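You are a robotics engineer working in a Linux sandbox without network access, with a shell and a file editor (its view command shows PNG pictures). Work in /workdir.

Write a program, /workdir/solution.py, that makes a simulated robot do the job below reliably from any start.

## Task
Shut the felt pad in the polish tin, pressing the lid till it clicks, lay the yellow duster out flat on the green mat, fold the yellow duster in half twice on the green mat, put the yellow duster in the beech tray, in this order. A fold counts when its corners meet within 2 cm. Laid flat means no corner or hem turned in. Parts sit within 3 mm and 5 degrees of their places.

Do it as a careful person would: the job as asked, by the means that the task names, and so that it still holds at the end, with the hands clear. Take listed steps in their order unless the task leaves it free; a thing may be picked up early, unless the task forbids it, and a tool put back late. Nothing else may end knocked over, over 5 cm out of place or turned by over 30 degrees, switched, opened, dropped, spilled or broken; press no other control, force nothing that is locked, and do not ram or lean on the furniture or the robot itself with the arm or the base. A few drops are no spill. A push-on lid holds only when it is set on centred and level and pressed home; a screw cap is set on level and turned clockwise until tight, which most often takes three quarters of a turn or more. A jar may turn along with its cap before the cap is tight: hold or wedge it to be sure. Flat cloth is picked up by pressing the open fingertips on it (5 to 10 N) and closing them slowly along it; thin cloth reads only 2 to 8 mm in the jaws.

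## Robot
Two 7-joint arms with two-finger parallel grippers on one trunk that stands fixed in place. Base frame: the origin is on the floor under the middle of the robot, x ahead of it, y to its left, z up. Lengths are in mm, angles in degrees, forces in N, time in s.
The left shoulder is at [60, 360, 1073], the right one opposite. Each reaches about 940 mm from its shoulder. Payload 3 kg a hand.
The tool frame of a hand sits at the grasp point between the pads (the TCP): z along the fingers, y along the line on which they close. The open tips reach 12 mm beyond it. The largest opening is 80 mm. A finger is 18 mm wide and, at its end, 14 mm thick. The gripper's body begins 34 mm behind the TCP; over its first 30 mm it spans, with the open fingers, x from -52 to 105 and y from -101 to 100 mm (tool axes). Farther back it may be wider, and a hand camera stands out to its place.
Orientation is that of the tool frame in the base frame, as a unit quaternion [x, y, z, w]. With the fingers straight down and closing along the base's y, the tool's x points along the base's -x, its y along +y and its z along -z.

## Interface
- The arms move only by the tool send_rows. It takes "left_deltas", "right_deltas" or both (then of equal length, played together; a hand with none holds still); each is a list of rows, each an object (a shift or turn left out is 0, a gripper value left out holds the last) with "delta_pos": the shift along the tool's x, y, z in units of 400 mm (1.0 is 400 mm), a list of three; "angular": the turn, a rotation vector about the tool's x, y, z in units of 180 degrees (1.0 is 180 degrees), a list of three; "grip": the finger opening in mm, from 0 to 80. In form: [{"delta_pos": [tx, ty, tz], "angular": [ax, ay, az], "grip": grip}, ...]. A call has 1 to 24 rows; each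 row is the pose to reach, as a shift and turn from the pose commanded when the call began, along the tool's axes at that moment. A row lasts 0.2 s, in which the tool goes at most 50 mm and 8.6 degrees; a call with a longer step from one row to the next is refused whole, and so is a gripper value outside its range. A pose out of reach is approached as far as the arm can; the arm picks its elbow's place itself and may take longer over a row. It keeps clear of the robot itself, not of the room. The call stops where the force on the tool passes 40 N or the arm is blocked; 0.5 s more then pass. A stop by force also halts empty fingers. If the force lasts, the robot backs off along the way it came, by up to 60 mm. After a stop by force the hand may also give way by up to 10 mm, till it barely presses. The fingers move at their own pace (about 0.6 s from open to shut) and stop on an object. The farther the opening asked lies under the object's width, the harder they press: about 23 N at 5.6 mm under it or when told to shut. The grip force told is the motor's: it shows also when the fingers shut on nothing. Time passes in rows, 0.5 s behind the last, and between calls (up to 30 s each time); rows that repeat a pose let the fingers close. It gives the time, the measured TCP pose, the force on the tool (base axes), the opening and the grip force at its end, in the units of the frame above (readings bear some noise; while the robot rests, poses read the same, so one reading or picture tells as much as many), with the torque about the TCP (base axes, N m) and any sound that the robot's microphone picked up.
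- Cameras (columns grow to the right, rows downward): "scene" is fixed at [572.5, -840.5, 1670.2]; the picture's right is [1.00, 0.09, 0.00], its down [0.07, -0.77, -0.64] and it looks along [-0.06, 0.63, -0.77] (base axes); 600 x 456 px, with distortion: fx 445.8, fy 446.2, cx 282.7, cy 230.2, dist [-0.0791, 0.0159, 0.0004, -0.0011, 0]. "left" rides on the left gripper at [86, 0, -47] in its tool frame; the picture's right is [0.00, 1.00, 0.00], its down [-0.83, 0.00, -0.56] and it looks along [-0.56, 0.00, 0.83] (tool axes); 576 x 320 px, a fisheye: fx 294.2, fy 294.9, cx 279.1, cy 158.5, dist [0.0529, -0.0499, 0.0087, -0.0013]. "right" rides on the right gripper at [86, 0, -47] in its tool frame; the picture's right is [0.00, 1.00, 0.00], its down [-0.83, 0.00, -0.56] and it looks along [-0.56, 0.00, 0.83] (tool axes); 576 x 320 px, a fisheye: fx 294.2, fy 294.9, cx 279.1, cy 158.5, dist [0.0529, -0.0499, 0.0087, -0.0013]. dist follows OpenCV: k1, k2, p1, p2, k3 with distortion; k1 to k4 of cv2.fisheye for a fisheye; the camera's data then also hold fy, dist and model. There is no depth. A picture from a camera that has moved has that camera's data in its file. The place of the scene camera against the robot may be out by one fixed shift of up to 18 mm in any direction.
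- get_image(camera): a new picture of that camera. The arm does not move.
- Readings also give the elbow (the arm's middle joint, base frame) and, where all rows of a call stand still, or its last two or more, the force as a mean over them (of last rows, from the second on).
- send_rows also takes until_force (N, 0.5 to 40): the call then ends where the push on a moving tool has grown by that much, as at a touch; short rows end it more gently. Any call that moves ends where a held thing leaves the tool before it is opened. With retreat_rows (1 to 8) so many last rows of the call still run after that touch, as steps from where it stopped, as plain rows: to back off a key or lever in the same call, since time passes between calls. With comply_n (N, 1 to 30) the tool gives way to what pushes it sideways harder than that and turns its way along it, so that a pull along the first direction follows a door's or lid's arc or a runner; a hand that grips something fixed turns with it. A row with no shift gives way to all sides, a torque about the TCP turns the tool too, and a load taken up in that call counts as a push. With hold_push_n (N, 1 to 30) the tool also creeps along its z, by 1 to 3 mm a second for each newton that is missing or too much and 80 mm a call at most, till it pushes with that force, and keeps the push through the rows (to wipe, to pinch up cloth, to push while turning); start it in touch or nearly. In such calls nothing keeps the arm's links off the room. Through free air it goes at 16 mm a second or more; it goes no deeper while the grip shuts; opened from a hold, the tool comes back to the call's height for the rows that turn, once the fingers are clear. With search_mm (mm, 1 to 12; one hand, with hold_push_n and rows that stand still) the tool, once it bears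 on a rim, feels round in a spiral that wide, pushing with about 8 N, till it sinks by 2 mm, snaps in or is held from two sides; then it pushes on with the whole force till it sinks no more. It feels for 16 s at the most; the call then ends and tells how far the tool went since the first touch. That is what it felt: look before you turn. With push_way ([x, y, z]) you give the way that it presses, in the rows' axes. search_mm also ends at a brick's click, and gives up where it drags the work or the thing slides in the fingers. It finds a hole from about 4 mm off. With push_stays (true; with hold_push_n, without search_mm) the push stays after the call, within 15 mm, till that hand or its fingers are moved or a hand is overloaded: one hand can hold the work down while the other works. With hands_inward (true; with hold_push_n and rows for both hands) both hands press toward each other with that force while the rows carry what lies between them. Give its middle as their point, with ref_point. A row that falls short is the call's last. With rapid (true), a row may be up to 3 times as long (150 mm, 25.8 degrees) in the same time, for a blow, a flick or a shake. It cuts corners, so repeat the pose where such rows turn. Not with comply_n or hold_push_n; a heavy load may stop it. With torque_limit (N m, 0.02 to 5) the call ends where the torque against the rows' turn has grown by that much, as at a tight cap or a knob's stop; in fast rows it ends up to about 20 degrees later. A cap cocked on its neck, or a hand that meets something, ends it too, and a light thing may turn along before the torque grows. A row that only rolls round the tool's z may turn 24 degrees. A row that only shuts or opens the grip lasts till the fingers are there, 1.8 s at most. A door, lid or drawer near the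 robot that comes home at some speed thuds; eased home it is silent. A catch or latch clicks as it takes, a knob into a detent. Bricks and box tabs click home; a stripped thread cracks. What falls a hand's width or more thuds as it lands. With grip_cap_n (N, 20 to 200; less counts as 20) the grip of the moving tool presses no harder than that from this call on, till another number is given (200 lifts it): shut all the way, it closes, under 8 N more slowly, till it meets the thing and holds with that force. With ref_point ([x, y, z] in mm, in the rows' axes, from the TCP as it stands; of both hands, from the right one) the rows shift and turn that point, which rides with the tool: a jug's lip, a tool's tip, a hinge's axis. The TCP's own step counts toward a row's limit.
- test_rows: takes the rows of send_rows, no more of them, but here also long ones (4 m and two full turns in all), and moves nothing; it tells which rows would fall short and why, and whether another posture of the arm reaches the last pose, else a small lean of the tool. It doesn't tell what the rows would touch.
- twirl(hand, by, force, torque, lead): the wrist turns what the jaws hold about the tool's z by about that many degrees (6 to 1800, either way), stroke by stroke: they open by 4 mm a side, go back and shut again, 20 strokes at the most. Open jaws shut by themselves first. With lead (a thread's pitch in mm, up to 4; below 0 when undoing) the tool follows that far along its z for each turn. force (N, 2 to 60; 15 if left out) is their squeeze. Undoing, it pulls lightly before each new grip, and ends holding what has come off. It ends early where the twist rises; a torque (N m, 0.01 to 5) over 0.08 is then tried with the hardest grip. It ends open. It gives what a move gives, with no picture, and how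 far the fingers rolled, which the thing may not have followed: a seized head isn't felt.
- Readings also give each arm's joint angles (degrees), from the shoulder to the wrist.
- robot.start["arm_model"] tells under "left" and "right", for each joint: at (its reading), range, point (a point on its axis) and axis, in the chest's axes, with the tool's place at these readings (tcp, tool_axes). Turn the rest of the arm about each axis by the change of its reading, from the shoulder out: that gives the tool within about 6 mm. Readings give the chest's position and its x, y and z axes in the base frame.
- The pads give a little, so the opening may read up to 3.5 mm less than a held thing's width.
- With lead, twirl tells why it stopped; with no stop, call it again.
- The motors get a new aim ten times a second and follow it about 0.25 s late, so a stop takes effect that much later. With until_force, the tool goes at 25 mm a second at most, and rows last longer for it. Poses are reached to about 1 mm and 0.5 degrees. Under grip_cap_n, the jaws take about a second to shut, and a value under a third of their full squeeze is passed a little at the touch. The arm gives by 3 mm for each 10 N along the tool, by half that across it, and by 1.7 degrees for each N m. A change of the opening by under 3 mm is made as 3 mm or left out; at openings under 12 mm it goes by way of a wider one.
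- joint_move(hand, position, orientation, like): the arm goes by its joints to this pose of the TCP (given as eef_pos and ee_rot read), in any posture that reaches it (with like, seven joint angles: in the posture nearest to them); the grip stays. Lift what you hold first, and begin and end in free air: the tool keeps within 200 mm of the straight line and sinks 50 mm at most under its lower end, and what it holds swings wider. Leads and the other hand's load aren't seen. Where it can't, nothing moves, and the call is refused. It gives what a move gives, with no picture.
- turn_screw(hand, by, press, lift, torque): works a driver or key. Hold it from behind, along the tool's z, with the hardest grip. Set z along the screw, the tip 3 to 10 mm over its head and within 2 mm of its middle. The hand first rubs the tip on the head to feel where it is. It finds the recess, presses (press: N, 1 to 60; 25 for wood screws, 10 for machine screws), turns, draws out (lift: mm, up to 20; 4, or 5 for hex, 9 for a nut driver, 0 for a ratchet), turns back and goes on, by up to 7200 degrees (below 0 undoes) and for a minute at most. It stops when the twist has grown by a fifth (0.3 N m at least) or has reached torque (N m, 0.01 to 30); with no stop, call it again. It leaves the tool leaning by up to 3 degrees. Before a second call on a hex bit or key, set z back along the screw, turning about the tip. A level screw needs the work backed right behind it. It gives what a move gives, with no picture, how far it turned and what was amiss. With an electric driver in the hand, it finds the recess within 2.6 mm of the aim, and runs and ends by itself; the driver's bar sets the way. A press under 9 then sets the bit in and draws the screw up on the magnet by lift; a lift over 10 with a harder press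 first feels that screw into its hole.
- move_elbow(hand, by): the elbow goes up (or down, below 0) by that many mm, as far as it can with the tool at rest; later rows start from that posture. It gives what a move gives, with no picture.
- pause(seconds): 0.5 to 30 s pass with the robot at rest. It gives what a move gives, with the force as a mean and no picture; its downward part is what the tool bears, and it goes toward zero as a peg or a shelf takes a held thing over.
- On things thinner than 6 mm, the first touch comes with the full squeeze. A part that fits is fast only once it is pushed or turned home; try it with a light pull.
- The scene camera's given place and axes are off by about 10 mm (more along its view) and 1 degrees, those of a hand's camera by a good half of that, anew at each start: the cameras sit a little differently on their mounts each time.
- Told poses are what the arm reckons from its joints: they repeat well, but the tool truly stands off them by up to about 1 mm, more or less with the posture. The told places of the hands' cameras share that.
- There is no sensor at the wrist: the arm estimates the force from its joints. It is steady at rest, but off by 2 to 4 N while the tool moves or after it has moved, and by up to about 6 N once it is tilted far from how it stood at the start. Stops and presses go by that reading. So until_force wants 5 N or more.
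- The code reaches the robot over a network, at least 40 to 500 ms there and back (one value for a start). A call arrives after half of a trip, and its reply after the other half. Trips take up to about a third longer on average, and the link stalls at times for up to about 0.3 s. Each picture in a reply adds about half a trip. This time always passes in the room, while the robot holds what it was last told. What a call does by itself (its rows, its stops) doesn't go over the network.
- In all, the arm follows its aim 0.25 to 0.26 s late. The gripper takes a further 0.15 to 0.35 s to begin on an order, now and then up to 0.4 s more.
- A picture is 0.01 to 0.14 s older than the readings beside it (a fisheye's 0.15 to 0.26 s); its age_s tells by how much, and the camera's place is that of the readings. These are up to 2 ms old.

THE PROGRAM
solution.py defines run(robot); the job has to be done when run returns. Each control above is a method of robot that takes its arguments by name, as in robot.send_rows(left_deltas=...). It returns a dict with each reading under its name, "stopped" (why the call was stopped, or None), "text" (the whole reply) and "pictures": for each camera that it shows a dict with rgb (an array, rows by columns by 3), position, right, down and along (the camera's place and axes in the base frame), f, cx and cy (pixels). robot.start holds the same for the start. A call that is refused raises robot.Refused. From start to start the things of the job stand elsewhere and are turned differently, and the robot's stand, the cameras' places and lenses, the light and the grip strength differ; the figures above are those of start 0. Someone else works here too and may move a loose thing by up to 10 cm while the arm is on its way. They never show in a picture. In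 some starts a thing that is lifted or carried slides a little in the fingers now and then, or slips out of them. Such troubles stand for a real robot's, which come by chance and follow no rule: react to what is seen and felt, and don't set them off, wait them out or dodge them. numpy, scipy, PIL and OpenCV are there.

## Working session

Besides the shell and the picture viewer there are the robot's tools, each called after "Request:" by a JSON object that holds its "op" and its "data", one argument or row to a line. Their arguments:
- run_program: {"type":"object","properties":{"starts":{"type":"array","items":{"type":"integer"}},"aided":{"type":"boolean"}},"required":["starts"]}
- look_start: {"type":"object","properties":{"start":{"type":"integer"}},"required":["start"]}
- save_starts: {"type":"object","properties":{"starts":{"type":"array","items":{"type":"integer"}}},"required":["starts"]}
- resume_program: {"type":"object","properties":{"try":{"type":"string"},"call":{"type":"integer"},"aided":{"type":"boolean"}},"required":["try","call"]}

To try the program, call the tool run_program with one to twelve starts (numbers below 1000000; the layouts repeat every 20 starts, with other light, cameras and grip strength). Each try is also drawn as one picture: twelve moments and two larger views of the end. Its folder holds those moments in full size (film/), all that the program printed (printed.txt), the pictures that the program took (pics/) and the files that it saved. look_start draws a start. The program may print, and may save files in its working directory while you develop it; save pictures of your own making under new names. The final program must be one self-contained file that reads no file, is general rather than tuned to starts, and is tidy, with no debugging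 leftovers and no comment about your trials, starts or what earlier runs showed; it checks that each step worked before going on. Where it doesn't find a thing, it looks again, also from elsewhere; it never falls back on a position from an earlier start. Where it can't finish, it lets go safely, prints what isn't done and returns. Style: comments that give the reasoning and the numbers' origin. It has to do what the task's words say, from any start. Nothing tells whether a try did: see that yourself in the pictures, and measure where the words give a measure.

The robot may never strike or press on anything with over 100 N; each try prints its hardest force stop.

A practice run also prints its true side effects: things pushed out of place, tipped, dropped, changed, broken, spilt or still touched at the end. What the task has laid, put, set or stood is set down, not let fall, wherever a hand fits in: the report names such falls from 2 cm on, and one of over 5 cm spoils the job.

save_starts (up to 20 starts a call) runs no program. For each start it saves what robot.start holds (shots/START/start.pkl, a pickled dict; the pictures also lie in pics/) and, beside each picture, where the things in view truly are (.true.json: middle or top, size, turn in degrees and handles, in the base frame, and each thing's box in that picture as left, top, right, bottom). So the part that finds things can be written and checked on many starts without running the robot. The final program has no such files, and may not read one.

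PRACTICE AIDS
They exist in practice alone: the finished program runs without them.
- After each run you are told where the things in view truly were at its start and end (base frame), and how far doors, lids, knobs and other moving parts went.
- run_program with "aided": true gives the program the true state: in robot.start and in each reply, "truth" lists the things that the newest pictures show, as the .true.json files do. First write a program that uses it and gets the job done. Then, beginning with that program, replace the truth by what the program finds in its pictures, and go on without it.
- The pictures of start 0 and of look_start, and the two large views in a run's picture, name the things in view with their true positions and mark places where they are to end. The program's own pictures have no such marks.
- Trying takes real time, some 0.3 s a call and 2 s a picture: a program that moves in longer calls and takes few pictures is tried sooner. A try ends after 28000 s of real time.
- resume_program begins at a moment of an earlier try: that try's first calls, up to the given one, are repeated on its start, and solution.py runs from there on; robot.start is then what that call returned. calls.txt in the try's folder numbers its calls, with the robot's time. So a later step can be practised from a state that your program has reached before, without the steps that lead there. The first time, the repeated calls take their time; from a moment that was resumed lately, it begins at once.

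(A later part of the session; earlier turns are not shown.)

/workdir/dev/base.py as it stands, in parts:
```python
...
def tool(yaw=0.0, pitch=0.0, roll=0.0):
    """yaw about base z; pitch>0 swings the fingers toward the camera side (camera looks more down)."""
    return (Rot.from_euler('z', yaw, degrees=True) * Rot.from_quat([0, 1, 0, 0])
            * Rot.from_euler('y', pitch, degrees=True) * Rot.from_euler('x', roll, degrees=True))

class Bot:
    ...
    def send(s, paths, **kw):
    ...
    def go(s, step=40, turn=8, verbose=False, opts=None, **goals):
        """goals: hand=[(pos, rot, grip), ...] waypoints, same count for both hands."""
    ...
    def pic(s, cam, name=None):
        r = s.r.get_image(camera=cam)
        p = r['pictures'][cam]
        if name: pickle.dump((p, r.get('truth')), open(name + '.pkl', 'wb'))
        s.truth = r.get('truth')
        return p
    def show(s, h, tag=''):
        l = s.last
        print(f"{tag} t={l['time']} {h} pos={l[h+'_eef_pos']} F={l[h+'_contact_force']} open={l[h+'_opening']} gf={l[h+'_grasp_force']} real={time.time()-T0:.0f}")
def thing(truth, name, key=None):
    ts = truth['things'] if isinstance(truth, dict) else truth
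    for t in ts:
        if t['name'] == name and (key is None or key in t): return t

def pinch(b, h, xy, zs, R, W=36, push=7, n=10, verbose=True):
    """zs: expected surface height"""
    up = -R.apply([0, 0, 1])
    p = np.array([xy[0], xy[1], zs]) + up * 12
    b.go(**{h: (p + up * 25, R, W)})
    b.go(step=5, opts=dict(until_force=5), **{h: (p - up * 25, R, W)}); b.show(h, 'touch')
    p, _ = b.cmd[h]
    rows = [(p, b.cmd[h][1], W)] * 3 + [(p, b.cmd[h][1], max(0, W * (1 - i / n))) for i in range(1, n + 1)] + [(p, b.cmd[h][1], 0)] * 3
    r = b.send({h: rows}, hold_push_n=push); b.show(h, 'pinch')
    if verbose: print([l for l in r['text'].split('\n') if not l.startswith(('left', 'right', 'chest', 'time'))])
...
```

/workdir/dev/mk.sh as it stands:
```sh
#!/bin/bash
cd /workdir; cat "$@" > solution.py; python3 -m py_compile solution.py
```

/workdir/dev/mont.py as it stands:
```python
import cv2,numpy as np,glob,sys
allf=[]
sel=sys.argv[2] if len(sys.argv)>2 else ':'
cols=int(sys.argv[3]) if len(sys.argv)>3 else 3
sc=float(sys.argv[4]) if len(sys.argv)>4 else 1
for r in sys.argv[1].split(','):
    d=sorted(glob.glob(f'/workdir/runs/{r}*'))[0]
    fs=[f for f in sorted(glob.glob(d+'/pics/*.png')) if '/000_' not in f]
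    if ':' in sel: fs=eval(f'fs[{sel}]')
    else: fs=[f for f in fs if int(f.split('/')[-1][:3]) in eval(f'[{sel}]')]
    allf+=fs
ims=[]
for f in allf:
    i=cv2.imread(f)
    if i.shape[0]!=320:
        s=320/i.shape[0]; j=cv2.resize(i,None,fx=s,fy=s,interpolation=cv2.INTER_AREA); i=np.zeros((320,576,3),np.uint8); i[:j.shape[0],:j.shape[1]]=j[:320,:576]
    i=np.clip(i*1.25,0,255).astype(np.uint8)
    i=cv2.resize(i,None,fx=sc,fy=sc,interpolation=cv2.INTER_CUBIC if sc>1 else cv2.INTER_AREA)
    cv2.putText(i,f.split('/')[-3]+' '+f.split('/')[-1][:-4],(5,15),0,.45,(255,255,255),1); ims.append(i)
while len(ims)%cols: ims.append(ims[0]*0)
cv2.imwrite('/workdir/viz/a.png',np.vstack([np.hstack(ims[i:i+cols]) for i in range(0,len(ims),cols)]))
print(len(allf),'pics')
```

View /workdir/viz/a.png

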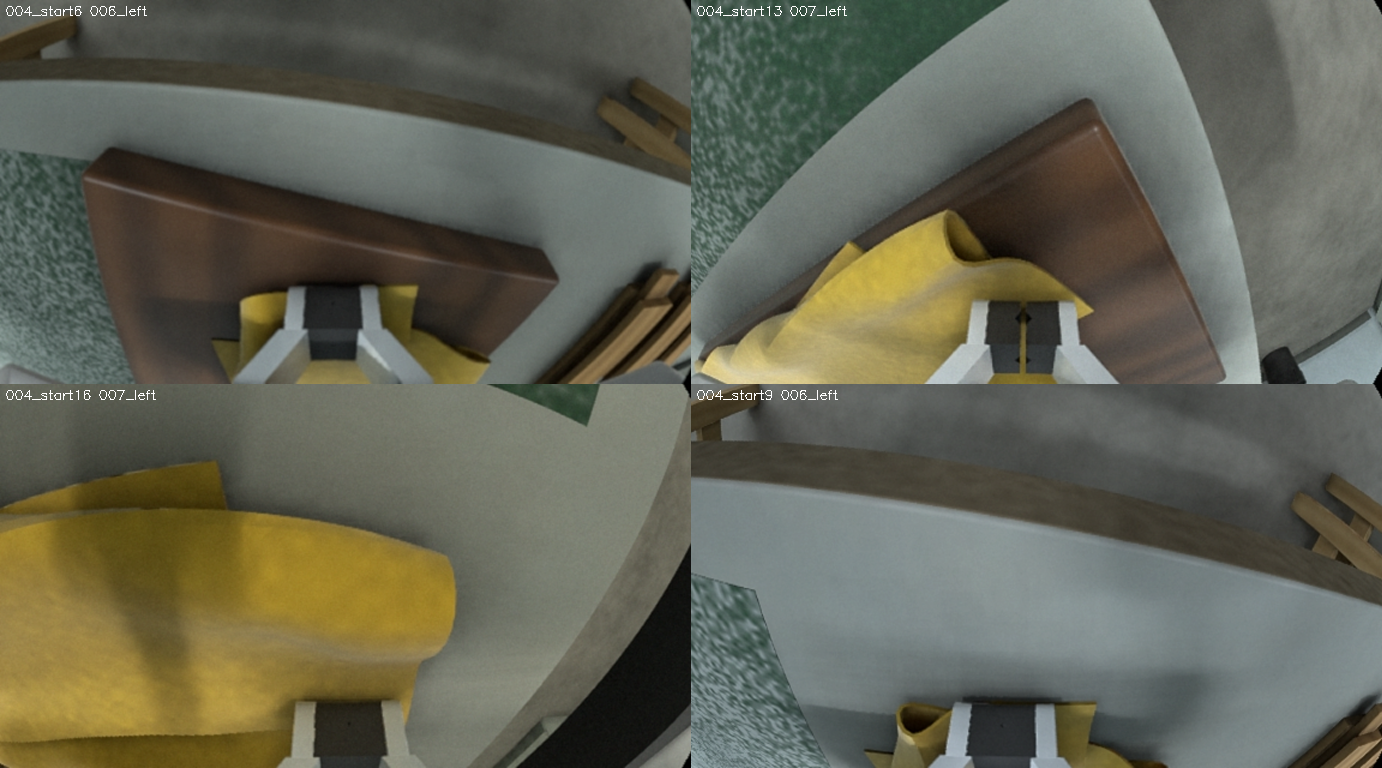

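```bash
cd /workdir; python3 - <<'E'
import pickle
K={tuple(pickle.load(open(f'shots/{i}/start.pkl','rb'))['left_eef_pos'][:2]):i for i in range(20)}
s=open('dev/base.py').read()
s=s[:s.index('def pinch')]
s+='KEYS = '+repr(K)+'''
def start_no(robot): return KEYS.get(tuple(robot.start['left_eef_pos'][:2]))
Z = np.array([0, 0, 1.0])
def touch(b, h, xy, zs, R, W, above=22):
    up = -R.apply([0, 0, 1])
    p = np.array([xy[0], xy[1], zs]) + up * 12
    b.go(**{h: (p + Z * above, R, W)})
    b.go(step=5, opts=dict(until_force=5), **{h: (p - Z * 30, R, W)}); b.show(h, 'touch')
def shut(b, h, W, push=7, n=4):
    p, R = b.cmd[h]
    rows = [(p, R, W)] * 2 + [(p, R, w) for w in np.linspace(W, 14, n + 1)[1:]] + [(p, R, 0)] * 2
    r = b.send({h: rows}, hold_push_n=push); b.show(h, 'pinch')
def pinch(b, h, xy, zs, R, W=36, push=7, n=4):
    touch(b, h, xy, zs, R, W); shut(b, h, W, push, n)
def slide(b, h, d, push=5, step=16, R1=None):
    p, R = b.cmd[h]; n = int(np.ceil(np.linalg.norm(d) / step))
    rv = np.zeros(3) if R1 is None else (R.inv() * R1).as_rotvec()
    rows = [(p, R, None)] + [(p + np.array(d) * i / n, R * Rot.from_rotvec(rv * i / n), None) for i in range(1, n + 1)]
    b.send({h: rows}, hold_push_n=push); b.show(h, 'slide')
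def dus(b):
    d = thing(b.truth, 'yellow duster')
    if d: print('   duster', np.int_(d['centre']).tolist(), np.int_(d['own_corners']).tolist(), 'open', d['lies_open'], 'top', d['top_z'])
    return d
def over(b, h, c, yaw=0, z=1060):
    R = tool(yaw, 30)
    off = Rot.from_euler('z', yaw, degrees=True).apply([25, 0, 0])
    b.go(**{h: ([c[0] + off[0], c[1] + off[1], z], R, 80)})
    b.pic(h); return dus(b)
'''
open('dev/base.py','w').write(s)
E
cat > dev/e4.py <<'E'
def run(robot):
    b = Bot(robot); no = start_no(robot); T = robot.start['truth']
    var = {0: 'A', 11: 'A', 7: 'A', 10: 'B', 5: 'B', 16: 'B', 8: 'C', 18: 'C'}[no]; print('variant', var)
    d = thing(T, 'yellow duster'); oc = np.array(d['own_corners']); c = np.array(d['centre'])
    mat = np.array(thing(T, 'green mat')['top']); bd = thing(T, 'polished walnut board')
    q = np.array(d['corners']); q = q[np.argsort(q[:, 0])]; u = q[2:].mean(0) - q[:2].mean(0); u[2] = 0; u /= np.linalg.norm(u); v = np.array([u[1], -u[0], 0])
    yaw = np.degrees(np.arctan2(u[1], u[0]))
    R = tool(yaw + 90)
    goal = mat + [0, -20, 0]
    b.go(right=([450, -520, 1050], tool(0)), left=([c[0], c[1], 950], R))
    if var == 'A':
        touch(b, 'left', c + 15 * v, 775, R, 80)
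        slide(b, 'left', [0, bd['centre'][1] - 85 - 25 - b.cmd['left'][0][1], 0])
        p = b.cmd['left'][0]
        b.go(step=5, opts=dict(until_force=5), left=(p - Z * 30, R)); b.show('left', 'touch')
        dd = goal - b.cmd['left'][0]; dd[2] = 0
        slide(b, 'left', dd)
        b.go(left=(b.cmd['left'][0] + Z * 40,))
    elif var == 'B':
        pinch(b, 'left', c + 15 * v + 20 * u, 775, R, W=40)
        p = b.cmd['left'][0]
        b.go(step=20, left=[(p + Z * 30, R), ([goal[0] + 20, goal[1], p[2] + 30], R), ([goal[0] + 20, goal[1], 760], R)]); b.show('left')
        b.go(left=[(None, None, 40), (None, None, 40), (b.cmd['left'][0] + Z * 40,)])
    else:
        pinch(b, 'left', c + 115 * u + 5 * v, 775, R, W=40)
        p = b.cmd['left'][0]
        b.go(step=25, left=[(p + Z * 150 - 60 * u + 60 * v, R), (p + Z * 320 - 150 * u + 100 * v, R), ([goal[0] - 130, goal[1], 1060], R)]); b.show('left')
        b.go(right=([goal[0] - 100, goal[1] - 330, 950], tool(90, -30))); b.pic('right'); dus(b)
        b.go(step=25, left=[([goal[0] - 110, goal[1], 1000], R), ([goal[0] + 100, goal[1], 800], R), ([goal[0] + 130, goal[1], 760], R)], right=[([450, -520, 1050], tool(0)), (None,), (None,)]); b.show('left')
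        b.go(left=[(None, None, 40), (None, None, 40), (b.cmd['left'][0] + Z * 40,)])
    d = over(b, 'left', goal, 90)
    if var == 'C': return
    oc = np.array(d['own_corners'])
    u = oc[2] - oc[1]; u[2] = 0; u /= np.linalg.norm(u); v = np.array([u[1], -u[0], 0])
    yaw = np.degrees(np.arctan2(u[1], u[0]))
    R = tool(yaw)
    q = oc[1] + 20 * v + 8 * u
    b.go(left=([q[0], q[1], 850], R, 0))
    touch(b, 'left', q, 745, R, 0)
    slide(b, 'left', Rot.from_euler('z', -12, degrees=True).apply(-v) * 130)
    b.go(left=(b.cmd['left'][0] + Z * 40,))
    d = over(b, 'left', goal + [0, 40, 0], 0)
E
dev/mk.sh dev/base.py dev/e4.py
```

```text
(no output)
```

Request:
{"op": "run_program", "data": {
  "starts": [0,11,7,10,5,16,8,18],
  "aided": true
}}

```text
start 0: the program ran to its end; ended at 37 s after 16 calls; force stops 0; side effects: none; picture: runs/005_start0/film.png
truly, at the start (base frame, mm): polish tin middle [829.0, -361.0, 760.0], turned -110.0 degrees; felt pad middle [713.0, -320.0, 749.0], turned -162.0 degrees; red tin lid middle [707.0, -504.0, 748.0], turned 170.0 degrees; yellow duster middle [519.0, 266.0, 761.0], its own corners [[399.0, 205.0, 761.0], [348.0, 266.0, 761.0], [641.0, 329.0, 749.0], [691.0, 262.0, 761.0]], 37% lying open; green mat top [538.0, -50.0, 740.0], turned -90.0 degrees; beech tray top [441.0, -396.0, 746.0], turned -89.0 degrees; polished walnut board middle [527.0, 191.0, 750.0], turned -87.0 degrees; raised ash panel middle [563.0, 435.0, 808.0], turned -90.0 degrees; raised ash panel middle [633.0, 435.0, 808.0], turned -90.0 degrees; beech tray middle [441.0, -396.0, 753.0], turned -89.0 degrees
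truly, at the end (base frame, mm): polish tin middle [829.0, -361.0, 760.0], turned -110.0 degrees; felt pad middle [713.0, -320.0, 749.0], turned -162.0 degrees; red tin lid middle [707.0, -504.0, 748.0], turned 170.0 degrees; yellow duster middle [526.0, 4.0, 744.0], its own corners [[391.0, -8.0, 741.0], [367.0, 79.0, 741.0], [664.0, 2.0, 754.0], [688.0, -59.0, 741.0]], 39% lying open; green mat top [538.0, -50.0, 740.0], turned -90.0 degrees; beech tray top [441.0, -396.0, 746.0], turned -89.0 degrees; beech tray middle [441.0, -396.0, 753.0], turned -89.0 degrees; polished walnut board middle [527.0, 191.0, 750.0], turned -87.0 degrees
variant A
touch t=7.8 left pos=[520.4, 250.2, 776.0] F=[-1.7, 0.6, 2.8] open=80.0 gf=0.1 real=21
slide t=11.3 left pos=[519.8, 81.1, 773.7] F=[-2.2, 1.2, -0.5] open=80.0 gf=0.1 real=47
touch t=13.4 left pos=[519.7, 81.0, 758.8] F=[-1.2, 1.7, 0.3] open=80.0 gf=0.0 real=64
slide t=16.7 left pos=[538.4, -70.2, 755.5] F=[-2.6, 3.7, 4.9] open=79.8 gf=0.0 real=88
   duster [536, -40, 744] [[416, -98, 741], [368, -63, 741], [660, 17, 754], [706, -30, 741]] open 0.39 top 758.0
touch t=28.4 left pos=[381.2, -81.3, 754.8] F=[-1.9, 0.3, 3.1] open=0.0 gf=18.0 real=122
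slide t=31.4 left pos=[373.1, 46.9, 754.5] F=[-1.4, -2.5, 4.7] open=0.0 gf=18.4 real=144
  off left 3.4 [373.   48.7 791.6] [373.1  46.9 794.5]
   duster [526, 4, 744] [[391, -8, 741], [367, 79, 741], [664, 2, 754], [688, -59, 741]] open 0.39 top 760.0

start 11: the program ran to its end; ended at 36 s after 16 calls; force stops 0; side effects: none; picture: runs/005_start11/film.png
truly, at the start (base frame, mm): polish tin middle [725.0, -276.0, 760.0], turned 112.0 degrees; felt pad middle [642.0, -276.0, 749.0], turned 106.0 degrees; red tin lid middle [712.0, -372.0, 748.0], turned -146.0 degrees; yellow duster middle [521.0, 235.0, 763.0], its own corners [[398.0, 184.0, 753.0], [355.0, 250.0, 741.0], [648.0, 290.0, 773.0], [692.0, 215.0, 761.0]], 37% lying open; green mat top [538.0, -50.0, 740.0], turned -90.0 degrees; beech tray top [448.0, -391.0, 746.0], turned -90.0 degrees; polished walnut board middle [597.0, 223.0, 750.0], turned -93.0 degrees; raised ash panel middle [563.0, 435.0, 808.0], turned -90.0 degrees; raised ash panel middle [633.0, 435.0, 808.0], turned -90.0 degrees; beech tray middle [448.0, -391.0, 753.0], turned -90.0 degrees; oak end rail middle [418.0, 410.0, 750.0], turned -91.0 degrees; oak double grooved rail middle [418.0, 480.0, 750.0], turned -88.0 degrees
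truly, at the end (base frame, mm): polish tin middle [725.0, -276.0, 760.0], turned 112.0 degrees; felt pad middle [642.0, -276.0, 749.0], turned 106.0 degrees; red tin lid middle [712.0, -372.0, 748.0], turned -146.0 degrees; yellow duster middle [530.0, 9.0, 744.0], its own corners [[393.0, 5.0, 741.0], [380.0, 97.0, 741.0], [670.0, -1.0, 753.0], [685.0, -68.0, 741.0]], 39% lying open; green mat top [538.0, -50.0, 740.0], turned -90.0 degrees; beech tray top [448.0, -391.0, 746.0], turned -90.0 degrees; beech tray middle [448.0, -391.0, 753.0], turned -90.0 degrees; polished walnut board middle [597.0, 223.0, 750.0], turned -93.0 degrees
variant A
touch t=7.8 left pos=[520.7, 219.8, 775.5] F=[0.3, 0.3, 1.6] open=80.2 gf=0.1 real=16
slide t=10.3 left pos=[519.7, 113.2, 772.8] F=[0.5, -0.3, 0.6] open=80.2 gf=0.1 real=36
touch t=12.4 left pos=[520.2, 113.1, 755.8] F=[-0.2, -0.2, 2.0] open=80.2 gf=0.0 real=49
slide t=16.0 left pos=[538.3, -69.6, 754.9] F=[-0.5, 1.6, 4.2] open=80.2 gf=0.1 real=77
   duster [538, -40, 744] [[419, -100, 741], [366, -44, 741], [666, 14, 753], [708, -41, 741]] open 0.39 top 758.0
touch t=27.5 left pos=[378.8, -62.3, 754.7] F=[1.2, -1.1, 2.5] open=0.0 gf=27.6 real=111
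slide t=30.5 left pos=[381.3, 66.7, 754.5] F=[0.1, -1.7, 5.4] open=0.0 gf=28.1 real=132
   duster [530, 9, 744] [[393, 5, 741], [380, 97, 741], [670, -1, 753], [685, -68, 741]] open 0.39 top 758.0

start 7: the program ran to its end; ended at 31 s after 16 calls; force stops 0; side effects: none; picture: runs/005_start7/film.png
truly, at the start (base frame, mm): polish tin middle [642.0, -272.0, 760.0], turned -67.0 degrees; felt pad middle [783.0, -170.0, 749.0], turned 77.0 degrees; red tin lid middle [829.0, -428.0, 748.0], turned -153.0 degrees; yellow duster middle [524.0, 241.0, 765.0], its own corners [[401.0, 184.0, 761.0], [354.0, 247.0, 759.0], [649.0, 301.0, 774.0], [696.0, 228.0, 761.0]], 37% lying open; green mat top [538.0, -50.0, 740.0], turned -90.0 degrees; beech tray top [449.0, -333.0, 746.0], turned -82.0 degrees; polished walnut board middle [555.0, 231.0, 750.0], turned -93.0 degrees; raised ash panel middle [563.0, 435.0, 808.0], turned -90.0 degrees; raised ash panel middle [633.0, 435.0, 808.0], turned -90.0 degrees; oak end rail middle [418.0, 410.0, 750.0], turned -91.0 degrees
truly, at the end (base frame, mm): polish tin middle [642.0, -272.0, 760.0], turned -67.0 degrees; felt pad middle [783.0, -170.0, 749.0], turned 77.0 degrees; red tin lid middle [829.0, -428.0, 748.0], turned -153.0 degrees; yellow duster middle [532.0, 0.0, 744.0], its own corners [[395.0, 2.0, 741.0], [376.0, 81.0, 741.0], [670.0, -9.0, 753.0], [688.0, -76.0, 741.0]], 39% lying open; green mat top [538.0, -50.0, 740.0], turned -90.0 degrees; beech tray top [449.0, -333.0, 746.0], turned -82.0 degrees; beech tray middle [449.0, -333.0, 753.0], turned -82.0 degrees; polished walnut board middle [555.0, 231.0, 750.0], turned -93.0 degrees
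variant A
touch t=7.2 left pos=[524.6, 224.9, 775.3] F=[-1.0, -0.3, 3.2] open=80.1 gf=0.1 real=18
slide t=9.5 left pos=[523.6, 122.5, 772.8] F=[0.4, 1.5, 1.4] open=80.1 gf=0.0 real=36
touch t=11.2 left pos=[523.5, 121.9, 757.9] F=[-2.4, -2.2, 0.9] open=80.1 gf=0.0 real=48
slide t=14.7 left pos=[537.2, -70.6, 755.7] F=[-0.2, 0.9, 5.3] open=79.8 gf=0.0 real=74
  off left 3.2 [536.6 -70.8 792.6] [537.2 -70.6 795.7]
   duster [538, -44, 745] [[411, -92, 741], [369, -60, 741], [664, 8, 753], [707, -48, 741]] open 0.38 top 759.0
touch t=24.3 left pos=[382.3, -77.1, 754.9] F=[-2.6, 0.2, 1.4] open=0.0 gf=25.9 real=106
slide t=27.0 left pos=[380.0, 51.4, 754.6] F=[1.3, -0.3, 4.3] open=0.0 gf=25.9 real=124
  off left 3.1 [379.5  52.5 791.7] [380.   51.4 794.6]
   duster [532, 0, 744] [[395, 2, 741], [376, 81, 741], [670, -9, 753], [688, -76, 741]] open 0.39 top 760.0

start 10: the program ran to its end; ended at 43 s after 15 calls; force stops 0; side effects: none; picture: runs/005_start10/film.png
truly, at the start (base frame, mm): polish tin middle [582.0, -373.0, 760.0], turned -51.0 degrees; felt pad middle [704.0, -296.0, 749.0], turned -123.0 degrees; red tin lid middle [755.0, -384.0, 748.0], turned 90.0 degrees; yellow duster middle [467.0, 292.0, 764.0], its own corners [[344.0, 233.0, 761.0], [297.0, 298.0, 759.0], [591.0, 354.0, 770.0], [639.0, 281.0, 761.0]], 37% lying open; green mat top [488.0, 0.0, 740.0], turned -90.0 degrees; beech tray top [407.0, -306.0, 746.0], turned -89.0 degrees; beech tray middle [407.0, -306.0, 753.0], turned -89.0 degrees; polished walnut board middle [490.0, 244.0, 750.0], turned -93.0 degrees; raised ash panel middle [583.0, 485.0, 808.0], turned -90.0 degrees; raised ash panel middle [513.0, 485.0, 808.0], turned -90.0 degrees
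truly, at the end (base frame, mm): polish tin middle [582.0, -373.0, 760.0], turned -51.0 degrees; felt pad middle [704.0, -296.0, 749.0], turned -123.0 degrees; red tin lid middle [755.0, -384.0, 748.0], turned 90.0 degrees; yellow duster middle [495.0, 100.0, 748.0], its own corners [[389.0, 148.0, 741.0], [383.0, 191.0, 744.0], [588.0, 92.0, 742.0], [663.0, 137.0, 742.0]], 44% lying open; green mat top [488.0, 0.0, 740.0], turned -90.0 degrees; beech tray top [407.0, -306.0, 746.0], turned -89.0 degrees; beech tray middle [407.0, -306.0, 753.0], turned -89.0 degrees; polished walnut board middle [496.0, 264.0, 750.0], turned -97.0 degrees
variant B
touch t=7.4 left pos=[487.8, 276.5, 776.0] F=[0.0, -0.3, 3.7] open=39.9 gf=0.2 real=18
pinch t=15.4 left pos=[487.8, 276.6, 775.7] F=[0.2, -0.1, 7.0] open=2.4 gf=6.4 real=81
 t=20.2 left pos=[507.7, -19.8, 758.5] F=[-0.5, -0.6, 1.5] open=2.4 gf=6.7 real=119
   duster [498, 38, 747] [[386, 36, 741], [360, 66, 741], [569, 79, 744], [613, 152, 751]] open 0.46 top 781.0
touch t=35.9 left pos=[370.3, 45.8, 755.9] F=[0.2, 0.6, 2.8] open=0.0 gf=19.8 real=185
slide t=38.7 left pos=[388.7, 172.8, 755.4] F=[-0.6, -5.8, 5.3] open=0.0 gf=19.5 real=202
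   duster [495, 100, 748] [[389, 148, 741], [383, 191, 744], [588, 92, 742], [663, 137, 742]] open 0.44 top 784.0

start 5: the program ran to its end; ended at 36 s after 15 calls; force stops 0; side effects: none; picture: runs/005_start5/film.png
truly, at the start (base frame, mm): polish tin middle [670.0, -219.0, 760.0], turned 33.0 degrees; felt pad middle [609.0, -334.0, 749.0], turned -135.0 degrees; red tin lid middle [762.0, -253.0, 748.0], turned 176.0 degrees; yellow duster middle [522.0, 335.0, 763.0], its own corners [[396.0, 284.0, 761.0], [358.0, 348.0, 741.0], [648.0, 390.0, 774.0], [693.0, 316.0, 761.0]], 37% lying open; green mat top [538.0, 50.0, 740.0], turned -90.0 degrees; beech tray top [443.0, -268.0, 746.0], turned -88.0 degrees; beech tray middle [443.0, -268.0, 753.0], turned -88.0 degrees; polished walnut board middle [587.0, 302.0, 750.0], turned -75.0 degrees; raised ash panel middle [563.0, 535.0, 808.0], turned -90.0 degrees; raised ash panel middle [633.0, 535.0, 808.0], turned -90.0 degrees; oak end rail middle [418.0, 510.0, 750.0], turned -91.0 degrees
truly, at the end (base frame, mm): polish tin middle [670.0, -219.0, 760.0], turned 33.0 degrees; felt pad middle [609.0, -334.0, 749.0], turned -135.0 degrees; red tin lid middle [762.0, -253.0, 748.0], turned 176.0 degrees; yellow duster middle [535.0, 153.0, 748.0], its own corners [[431.0, 224.0, 741.0], [425.0, 233.0, 758.0], [629.0, 147.0, 742.0], [697.0, 197.0, 741.0]], 44% lying open; green mat top [538.0, 50.0, 740.0], turned -90.0 degrees; beech tray top [443.0, -268.0, 746.0], turned -88.0 degrees; beech tray middle [443.0, -268.0, 753.0], turned -88.0 degrees; polished walnut board middle [593.0, 336.0, 750.0], turned -84.0 degrees
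variant B
touch t=7.0 left pos=[541.6, 318.5, 775.6] F=[0.9, -1.6, 2.5] open=39.9 gf=0.1 real=17
pinch t=14.5 left pos=[541.7, 318.4, 775.3] F=[1.5, -0.2, 7.3] open=4.9 gf=2.7 real=78
 t=19.2 left pos=[558.5, 29.8, 758.1] F=[1.5, -0.1, 1.6] open=2.3 gf=20.6 real=116
  off left 3.1 [558.5  30.  796.9] [558.  30. 800.]
   duster [544, 89, 747] [[428, 101, 741], [413, 107, 744], [612, 132, 744], [662, 208, 741]] open 0.45 top 783.0
touch t=29.4 left pos=[423.6, 87.3, 755.5] F=[0.4, -1.6, 3.6] open=0.0 gf=13.7 real=152
slide t=32.0 left pos=[433.5, 215.8, 755.5] F=[0.7, -3.7, 7.1] open=0.0 gf=13.9 real=174
   duster [535, 153, 748] [[431, 224, 741], [425, 233, 758], [629, 147, 742], [697, 197, 741]] open 0.44 top 780.0

start 16: the program ran to its end; ended at 32 s after 15 calls; force stops 0; side effects: none; picture: runs/005_start16/film.png
truly, at the start (base frame, mm): polish tin middle [648.0, -216.0, 760.0], turned -13.0 degrees; felt pad middle [780.0, -264.0, 749.0], turned -86.0 degrees; red tin lid middle [673.0, -340.0, 748.0], turned -44.0 degrees; yellow duster middle [518.0, 284.0, 759.0], its own corners [[402.0, 223.0, 741.0], [348.0, 290.0, 741.0], [641.0, 346.0, 773.0], [689.0, 274.0, 761.0]], 37% lying open; green mat top [538.0, 0.0, 740.0], turned -90.0 degrees; beech tray top [455.0, -246.0, 746.0], turned -99.0 degrees; beech tray middle [455.0, -246.0, 753.0], turned -99.0 degrees; polished walnut board middle [660.0, 306.0, 750.0], turned -95.0 degrees; raised ash panel middle [563.0, 485.0, 808.0], turned -90.0 degrees; raised ash panel middle [633.0, 485.0, 808.0], turned -90.0 degrees; oak end rail middle [418.0, 460.0, 750.0], turned -91.0 degrees
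truly, at the end (base frame, mm): polish tin middle [648.0, -216.0, 760.0], turned -13.0 degrees; felt pad middle [780.0, -264.0, 749.0], turned -86.0 degrees; red tin lid middle [673.0, -340.0, 748.0], turned -44.0 degrees; yellow duster middle [566.0, 119.0, 746.0], its own corners [[458.0, 147.0, 741.0], [457.0, 211.0, 743.0], [657.0, 103.0, 742.0], [746.0, 142.0, 741.0]], 47% lying open; green mat top [538.0, 0.0, 740.0], turned -90.0 degrees; beech tray top [455.0, -246.0, 746.0], turned -99.0 degrees; beech tray middle [455.0, -246.0, 753.0], turned -99.0 degrees; polished walnut board middle [660.0, 306.0, 750.0], turned -95.0 degrees
variant B
touch t=7.0 left pos=[538.1, 268.9, 776.0] F=[0.1, -0.4, 3.1] open=40.0 gf=0.2 real=17
pinch t=10.0 left pos=[538.3, 268.5, 775.7] F=[-1.5, -0.3, 6.5] open=2.1 gf=40.0 real=42
  off left 4.0 [560.8 -20.  762.9] [558. -20. 760.]
 t=14.7 left pos=[560.8, -20.0, 762.9] F=[-0.3, -0.7, 9.9] open=2.1 gf=40.1 real=79
  off left 5.6 [559.  -19.3 797.6] [560.8 -20.  802.9]
   duster [554, 44, 748] [[445, 19, 741], [432, 78, 743], [619, 82, 743], [679, 165, 741]] open 0.43 top 774.0
touch t=26.1 left pos=[440.7, 57.5, 756.0] F=[0.7, -0.2, 3.7] open=0.0 gf=30.7 real=122
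slide t=28.7 left pos=[464.3, 184.7, 755.8] F=[0.1, -2.8, 3.7] open=0.0 gf=31.0 real=144
   duster [566, 119, 746] [[458, 147, 741], [457, 211, 743], [657, 103, 742], [746, 142, 741]] open 0.47 top 767.0

start 8: the program ran to its end; ended at 35 s after 13 calls; force stops 0; side effects: none; picture: runs/005_start8/film.png
truly, at the start (base frame, mm): polish tin middle [658.0, -255.0, 760.0], turned 92.0 degrees; felt pad middle [835.0, -171.0, 749.0], turned -136.0 degrees; red tin lid middle [684.0, -372.0, 748.0], turned 119.0 degrees; yellow duster middle [527.0, 341.0, 765.0], its own corners [[409.0, 275.0, 761.0], [357.0, 336.0, 760.0], [647.0, 410.0, 774.0], [700.0, 341.0, 761.0]], 37% lying open; green mat top [538.0, 50.0, 740.0], turned -90.0 degrees; beech tray top [474.0, -224.0, 746.0], turned -101.0 degrees; beech tray middle [474.0, -224.0, 753.0], turned -101.0 degrees; polished walnut board middle [559.0, 340.0, 750.0], turned -97.0 degrees; raised ash panel middle [563.0, 535.0, 808.0], turned -90.0 degrees; oak end rail middle [418.0, 510.0, 750.0], turned -91.0 degrees; raised ash panel middle [633.0, 535.0, 808.0], turned -90.0 degrees
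truly, at the end (base frame, mm): polish tin middle [658.0, -255.0, 760.0], turned 92.0 degrees; felt pad middle [835.0, -171.0, 749.0], turned -136.0 degrees; red tin lid middle [684.0, -372.0, 748.0], turned 119.0 degrees; yellow duster middle [527.0, 28.0, 750.0], its own corners [[470.0, 92.0, 747.0], [401.0, 22.0, 747.0], [693.0, 90.0, 741.0], [479.0, -47.0, 741.0]], 37% lying open; green mat top [538.0, 50.0, 740.0], turned -90.0 degrees; beech tray top [474.0, -224.0, 746.0], turned -101.0 degrees; polished walnut board middle [559.0, 340.0, 750.0], turned -97.0 degrees; beech tray middle [474.0, -224.0, 753.0], turned -101.0 degrees
variant C
touch t=7.4 left pos=[643.0, 343.5, 775.2] F=[-1.3, -0.4, 2.9] open=40.0 gf=0.0 real=16
pinch t=15.6 left pos=[643.2, 343.2, 774.7] F=[-0.6, -0.7, 6.9] open=3.9 gf=4.7 real=76
 t=21.8 left pos=[408.8, 30.0, 1057.2] F=[-0.7, 0.3, -0.4] open=3.1 gf=2.0 real=122
   duster [414, 14, 895] [[442, 104, 741], [385, 14, 774], [401, 89, 1056], [443, -52, 851]] open 0.14 top 1060.0
 t=31.4 left pos=[666.8, 30.6, 758.7] F=[0.2, 0.8, 1.5] open=3.1 gf=2.0 real=175
  off left 3.1 [ 538.8   52.3 1061.4] [ 538.   55. 1060.]
   duster [527, 28, 750] [[470, 92, 747], [401, 22, 747], [693, 90, 741], [479, -47, 741]] open 0.37 top 780.0

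start 18: the program ran to its end; ended at 38 s after 12 calls; force stops 0; side effects: none; picture: runs/005_start18/film.png
truly, at the start (base frame, mm): polish tin middle [766.0, -279.0, 760.0], turned -110.0 degrees; felt pad middle [866.0, -290.0, 749.0], turned 103.0 degrees; red tin lid middle [770.0, -467.0, 748.0], turned -6.0 degrees; yellow duster middle [572.0, 242.0, 764.0], its own corners [[452.0, 181.0, 761.0], [408.0, 244.0, 743.0], [694.0, 308.0, 773.0], [744.0, 237.0, 761.0]], 37% lying open; green mat top [588.0, -50.0, 740.0], turned -90.0 degrees; beech tray top [537.0, -312.0, 746.0], turned -89.0 degrees; polished walnut board middle [618.0, 251.0, 750.0], turned -80.0 degrees; raised ash panel middle [613.0, 435.0, 808.0], turned -90.0 degrees; raised ash panel middle [683.0, 435.0, 808.0], turned -90.0 degrees; oak end rail middle [468.0, 410.0, 750.0], turned -91.0 degrees; oak double grooved rail middle [468.0, 480.0, 750.0], turned -88.0 degrees
truly, at the end (base frame, mm): polish tin middle [766.0, -279.0, 760.0], turned -110.0 degrees; felt pad middle [866.0, -290.0, 749.0], turned 103.0 degrees; red tin lid middle [770.0, -467.0, 748.0], turned -6.0 degrees; yellow duster middle [578.0, -71.0, 752.0], its own corners [[527.0, -40.0, 741.0], [454.0, -76.0, 743.0], [743.0, -6.0, 741.0], [563.0, -129.0, 741.0]], 36% lying open; green mat top [588.0, -50.0, 740.0], turned -90.0 degrees; beech tray top [537.0, -312.0, 746.0], turned -89.0 degrees; beech tray middle [537.0, -312.0, 753.0], turned -89.0 degrees; polished walnut board middle [618.0, 251.0, 750.0], turned -80.0 degrees
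variant C
touch t=8.1 left pos=[687.5, 238.7, 776.5] F=[-1.1, -1.0, 2.7] open=40.0 gf=0.1 real=19
pinch t=16.6 left pos=[688.1, 238.7, 775.7] F=[-1.5, -0.4, 6.9] open=3.6 gf=4.9 real=90
  off left 4.9 [ 458.3  -71.  1055.2] [ 458.  -70. 1060.]
 t=22.6 left pos=[458.3, -71.0, 1055.2] F=[-1.4, -0.2, 0.4] open=2.2 gf=44.2 real=133
   duster [459, -88, 894] [[488, -28, 741], [431, -92, 773], [470, -11, 1056], [509, -139, 850]] open 0.13 top 1058.0
 t=33.5 left pos=[716.7, -69.2, 759.8] F=[-0.6, -0.1, -1.1] open=2.2 gf=44.1 real=211
   duster [578, -71, 752] [[527, -40, 741], [454, -76, 743], [743, -6, 741], [563, -129, 741]] open 0.36 top 782.0
```

```bash
cd /workdir; python3 dev/mont.py 005_start0,005_start11,005_start7,005_start10,005_start5,005_start16,005_start8,005_start18 : 4 0.8
```

```text
16 pics
```

View /workdir/viz/a.png

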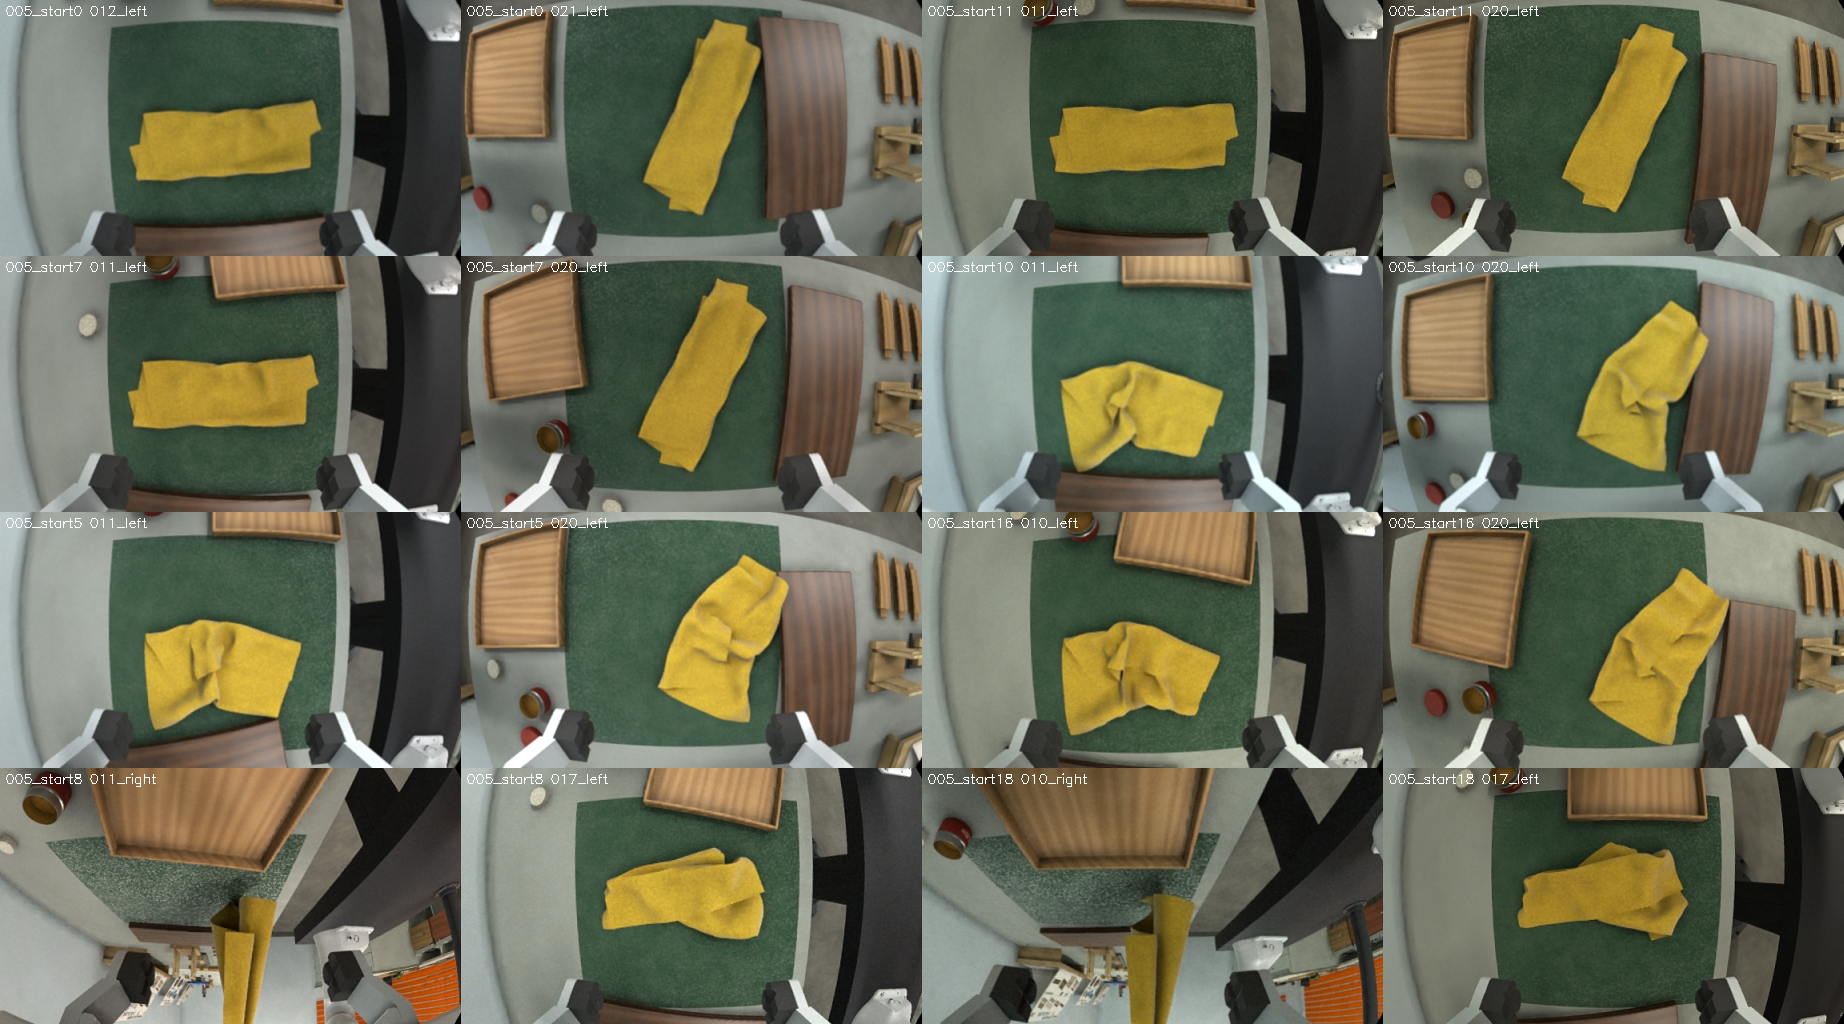

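Request:
{"op": "save_starts", "data": {
  "starts": [20,27,30,31,40,47,50,51,28,38,60,71]
}}

```text
shots/20: start.pkl, pics/000_scene.true.json, pics/000_right.true.json, pics/000_left.true.json
shots/27: start.pkl, pics/000_scene.true.json, pics/000_right.true.json, pics/000_left.true.json
shots/30: start.pkl, pics/000_scene.true.json, pics/000_right.true.json, pics/000_left.true.json
shots/31: start.pkl, pics/000_scene.true.json, pics/000_right.true.json, pics/000_left.true.json
shots/40: start.pkl, pics/000_scene.true.json, pics/000_right.true.json, pics/000_left.true.json
shots/47: start.pkl, pics/000_scene.true.json, pics/000_right.true.json, pics/000_left.true.json
shots/50: start.pkl, pics/000_scene.true.json, pics/000_right.true.json, pics/000_left.true.json
shots/51: start.pkl, pics/000_scene.true.json, pics/000_right.true.json, pics/000_left.true.json
shots/28: start.pkl, pics/000_scene.true.json, pics/000_right.true.json, pics/000_left.true.json
shots/38: start.pkl, pics/000_scene.true.json, pics/000_right.true.json, pics/000_left.true.json
shots/60: start.pkl, pics/000_scene.true.json, pics/000_right.true.json, pics/000_left.true.json
shots/71: start.pkl, pics/000_scene.true.json, pics/000_right.true.json, pics/000_left.true.json
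```

```bash
cd /workdir; python3 - <<'E'
import pickle,glob,re
for i in [0,20,40,60,11,31,51,71]:
    s=pickle.load(open(f'shots/{i}/start.pkl','rb')); print(i,s['left_eef_pos'],s['right_eef_pos'],s['pictures']['scene']['position'],s['pictures']['scene']['rgb'].shape,s['pictures']['left']['rgb'].shape,s['pictures']['left']['f'],s['pictures']['left']['position'])
E
```

```text
0 [559.3, 118.4, 1062.6] [302.6, -702.9, 1029.5] [ 572.5 -840.5 1670.2] (456, 600, 3) (320, 576, 3) 294.2 [ 474.2  118.1 1110.3]
20 [482.4, 49.7, 1008.5] [553.9, -344.4, 1009.5] [ 689.5  427.4 1651.3] (456, 600, 3) (320, 576, 3) 294.2 [ 396.5   50.2 1056.6]
40 [479.2, 76.5, 1033.6] [303.0, -702.7, 1008.4] [ 639.6 -949.2 1553.8] (456, 600, 3) (320, 576, 3) 294.2 [ 394.2   76.4 1081.4]
60 [542.0, 141.5, 991.6] [561.9, -379.4, 1037.0] [ 785.7 -743.  1541.1] (456, 600, 3) (320, 576, 3) 294.2 [ 459.1  142.3 1036.3]
11 [541.6, 144.7, 989.0] [565.8, -277.9, 1068.2] [ 801.3  482.9 1497.3] (456, 600, 3) (320, 576, 3) 294.2 [ 455.5  144.1 1036.6]
31 [519.0, 111.4, 1015.6] [474.3, -355.6, 1013.6] [ 847.5 -618.9 1520. ] (456, 600, 3) (320, 576, 3) 294.2 [ 432.8  111.  1063.1]
51 [601.2, 195.8, 1069.8] [507.8, -341.9, 1031.3] [ 190.8  606.1 1360.2] (456, 600, 3) (320, 576, 3) 294.2 [ 515.2  195.4 1117.5]
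71 [665.7, 112.1, 1033.0] [582.6, -348.6, 1033.6] [ 848.  -630.9 1509.2] (456, 600, 3) (320, 576, 3) 294.2 [ 580.1  111.4 1080.7]
```

```bash
cd /workdir; python3 - <<'E'
import pickle,glob,re
K={tuple(pickle.load(open(f,'rb'))['left_eef_pos'][:2]):int(f.split('/')[1]) for f in glob.glob('shots/*/start.pkl')}
s=open('dev/base.py').read()
s=re.sub(r'KEYS = .*\n','KEYS = '+repr(K)+'\n',s)
s+='''
def unit(a):
    a = np.array([a[0], a[1], 0.0]); return a / np.linalg.norm(a)
def ang(a): return np.degrees(np.arctan2(a[1], a[0]))
def show2(b, hs, tag):
    for h in hs: b.show(h, tag)
def pinchN(b, spots, W, push=7, mode='one', zs=743):
    """spots: hand -> (xy, R)"""
    P = {h: np.array([q[0], q[1], zs]) - R.apply([0, 0, 12]) for h, (q, R) in spots.items()}
    b.go(**{h: [(P[h] + Z * 60, spots[h][1], W), (P[h] + Z * 10,)] for h in P})
    b.go(step=4, opts=dict(until_force=5), **{h: (P[h] - Z * 20,) for h in P}); show2(b, P, 'touch')
    g = [W] * 3 + {'one': [0] * 2, 'cap': [0] * 2, 'step': list(np.linspace(W, 14, 4)[1:]) + [0] * 2}[mode]
    kw = dict(grip_cap_n=60) if mode == 'cap' else {}
    b.send({h: [(b.cmd[h][0], spots[h][1], w) for w in g] for h in P}, hold_push_n=push, **kw); show2(b, P, 'pinch')
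    for h in P: b.cmd[h] = (b.cmd[h][0] - Z * 2, spots[h][1])
def bring(b, T, turn=90):
    d = thing(T, 'yellow duster'); c = np.array(d['centre'])
    mat = np.array(thing(T, 'green mat')['top']); bd = thing(T, 'polished walnut board')
    q = np.array(d['corners']); q = q[np.argsort(q[:, 0])]; u = unit(q[2:].mean(0) - q[:2].mean(0)); v = np.array([u[1], -u[0], 0])
    R = tool(ang(u) - 90)
    tr = thing(T, 'beech tray', 'top')['top']
    goal = mat.copy(); goal[1] = (max(tr[1] + 125, mat[1] - 200) + min(bd['centre'][1] - 95, mat[1] + 200)) / 2
    b.go(right=([450, -520, 1050], tool(0)), left=([c[0], c[1], 900], R))
    touch(b, 'left', c, 775, R, 80)
    slide(b, 'left', [0, bd['centre'][1] - 85 - 25 - b.cmd['left'][0][1], 0], step=25)
    p = b.cmd['left'][0]
    b.go(step=5, opts=dict(until_force=5), left=(p - Z * 30, R)); b.show('left', 'touch')
    dd = goal - b.cmd['left'][0]; dd[2] = 0
    slide(b, 'left', dd, step=25)
    p, R0 = b.cmd['left']
    n = 11; rv = (R0.inv() * tool(-11)).as_rotvec()
    b.send({'left': [(p, R0 * Rot.from_rotvec(rv * i / n), None) for i in range(n + 1)]}, hold_push_n=5)
    b.go(left=(b.cmd['left'][0] + Z * 40,))
    return goal
'''
open('dev/base.py','w').write(s)
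E
cat > dev/e5.py <<'E'
def run(robot):
    b = Bot(robot); no = start_no(robot); T = robot.start['truth']
    W, mode, v2, push, tilt, vf = {0: (36, 'one', 14, 7, 0, 9), 20: (36, 'cap', 14, 7, 25, 9), 40: (36, 'step', 30, 7, 0, 5), 60: (32, 'one', 30, 7, 25, 5),
                   11: (40, 'one', 30, 7, 25, 9), 31: (40, 'cap', 30, 5, 0, 9), 51: (44, 'one', 22, 5, 25, 12), 71: (32, 'cap', 22, 7, 0, 12),
                   7: (36, 'one', 22, 5, 25, 9), 27: (36, 'one', 40, 9, 0, 9), 10: (40, 'step', 40, 7, 25, 9), 30: (28, 'one', 14, 9, 25, 9)}[no]
    print('variant', W, mode, v2, push, tilt, vf)
    goal = bring(b, T)
    d = over(b, 'left', goal, 90); oc = np.array(d['own_corners'])
    u = unit(oc[2] - oc[1]); v = np.array([u[1], -u[0], 0]); R = tool(ang(v))
    m = W / 2 + 14
    qr, ql = oc[1] + m * u + 10 * v, oc[2] - m * u + v2 * v
    b.go(left=([ql[0], ql[1], 950], R), right=([qr[0], qr[1], 950], R))
    pinchN(b, {'left': (ql, R), 'right': (qr, R)}, W, push, mode, zs=746)
    half = (300 - 2 * m - W) / 2
    def at(x, z, R=tool(0), g=None, y=goal[1]): return dict(left=([x, y + half, z], R, g), right=([x, y - half, z], R, g))
    def seq(*ws): return {h: [w[h] for w in ws] for h in ('left', 'right')}
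    x0 = (qr[0] + ql[0]) / 2
    b.go(step=30, **seq(at(x0, 900), at(goal[0] + 130, 1080))); show2(b, ('left', 'right'), 'lifted')
    b.pic('left'); dus(b)
    b.go(step=25, **seq(at(goal[0] + 120, 1030), at(goal[0] + 60, 960), at(goal[0] - 100, 810), at(goal[0] - 150, 757)))
    b.go(**seq(at(goal[0] - 150, 757, g=W + 6), at(goal[0] - 150, 757), at(goal[0] - 150, 800)))
    b.go(right=([450, -420, 1000], tool(0)), left=([goal[0], goal[1] + 50, 950],))
    d = over(b, 'left', goal, 90); oc = np.array(d['own_corners'])
    if d['lies_open'] < 0.9: return
    u = unit(oc[2] - oc[1]); v = np.array([u[1], -u[0], 0]); R = tool(ang(v))
    qr, ql = oc[1] + m * u + vf * v, oc[2] - m * u + vf * v
    b.go(left=([ql[0], ql[1], 950], R), right=([qr[0], qr[1], 950], R))
    pinchN(b, {'left': (ql, R), 'right': (qr, R)}, W, push, mode)
    o = (oc[1] + oc[2]) / 2; o[2] = 0
    def fp(s, z, t, g=None): return {h: (o + s * v + sg * half * u + Z * (752 + z), tool(ang(v), t), g) for h, sg in (('left', 1), ('right', -1))}
    b.go(step=25, **seq(fp(20, 40, 0), fp(80, 95, 0), fp(150, 115, tilt / 3), fp(220, 85, tilt * .7), fp(275, 25, tilt))); show2(b, ('left', 'right'), 'over')
    b.pic('left'); dus(b)
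    b.go(step=15, **seq(fp(275, 25, tilt, W + 10), fp(275, 25, tilt), fp(290, 70, tilt)))
    b.go(right=([450, -420, 1000], tool(0)), left=([goal[0], goal[1] + 50, 950], tool(0)))
    d = over(b, 'left', goal, 90)
E
dev/mk.sh dev/base.py dev/e5.py
```

```text
(no output)
```

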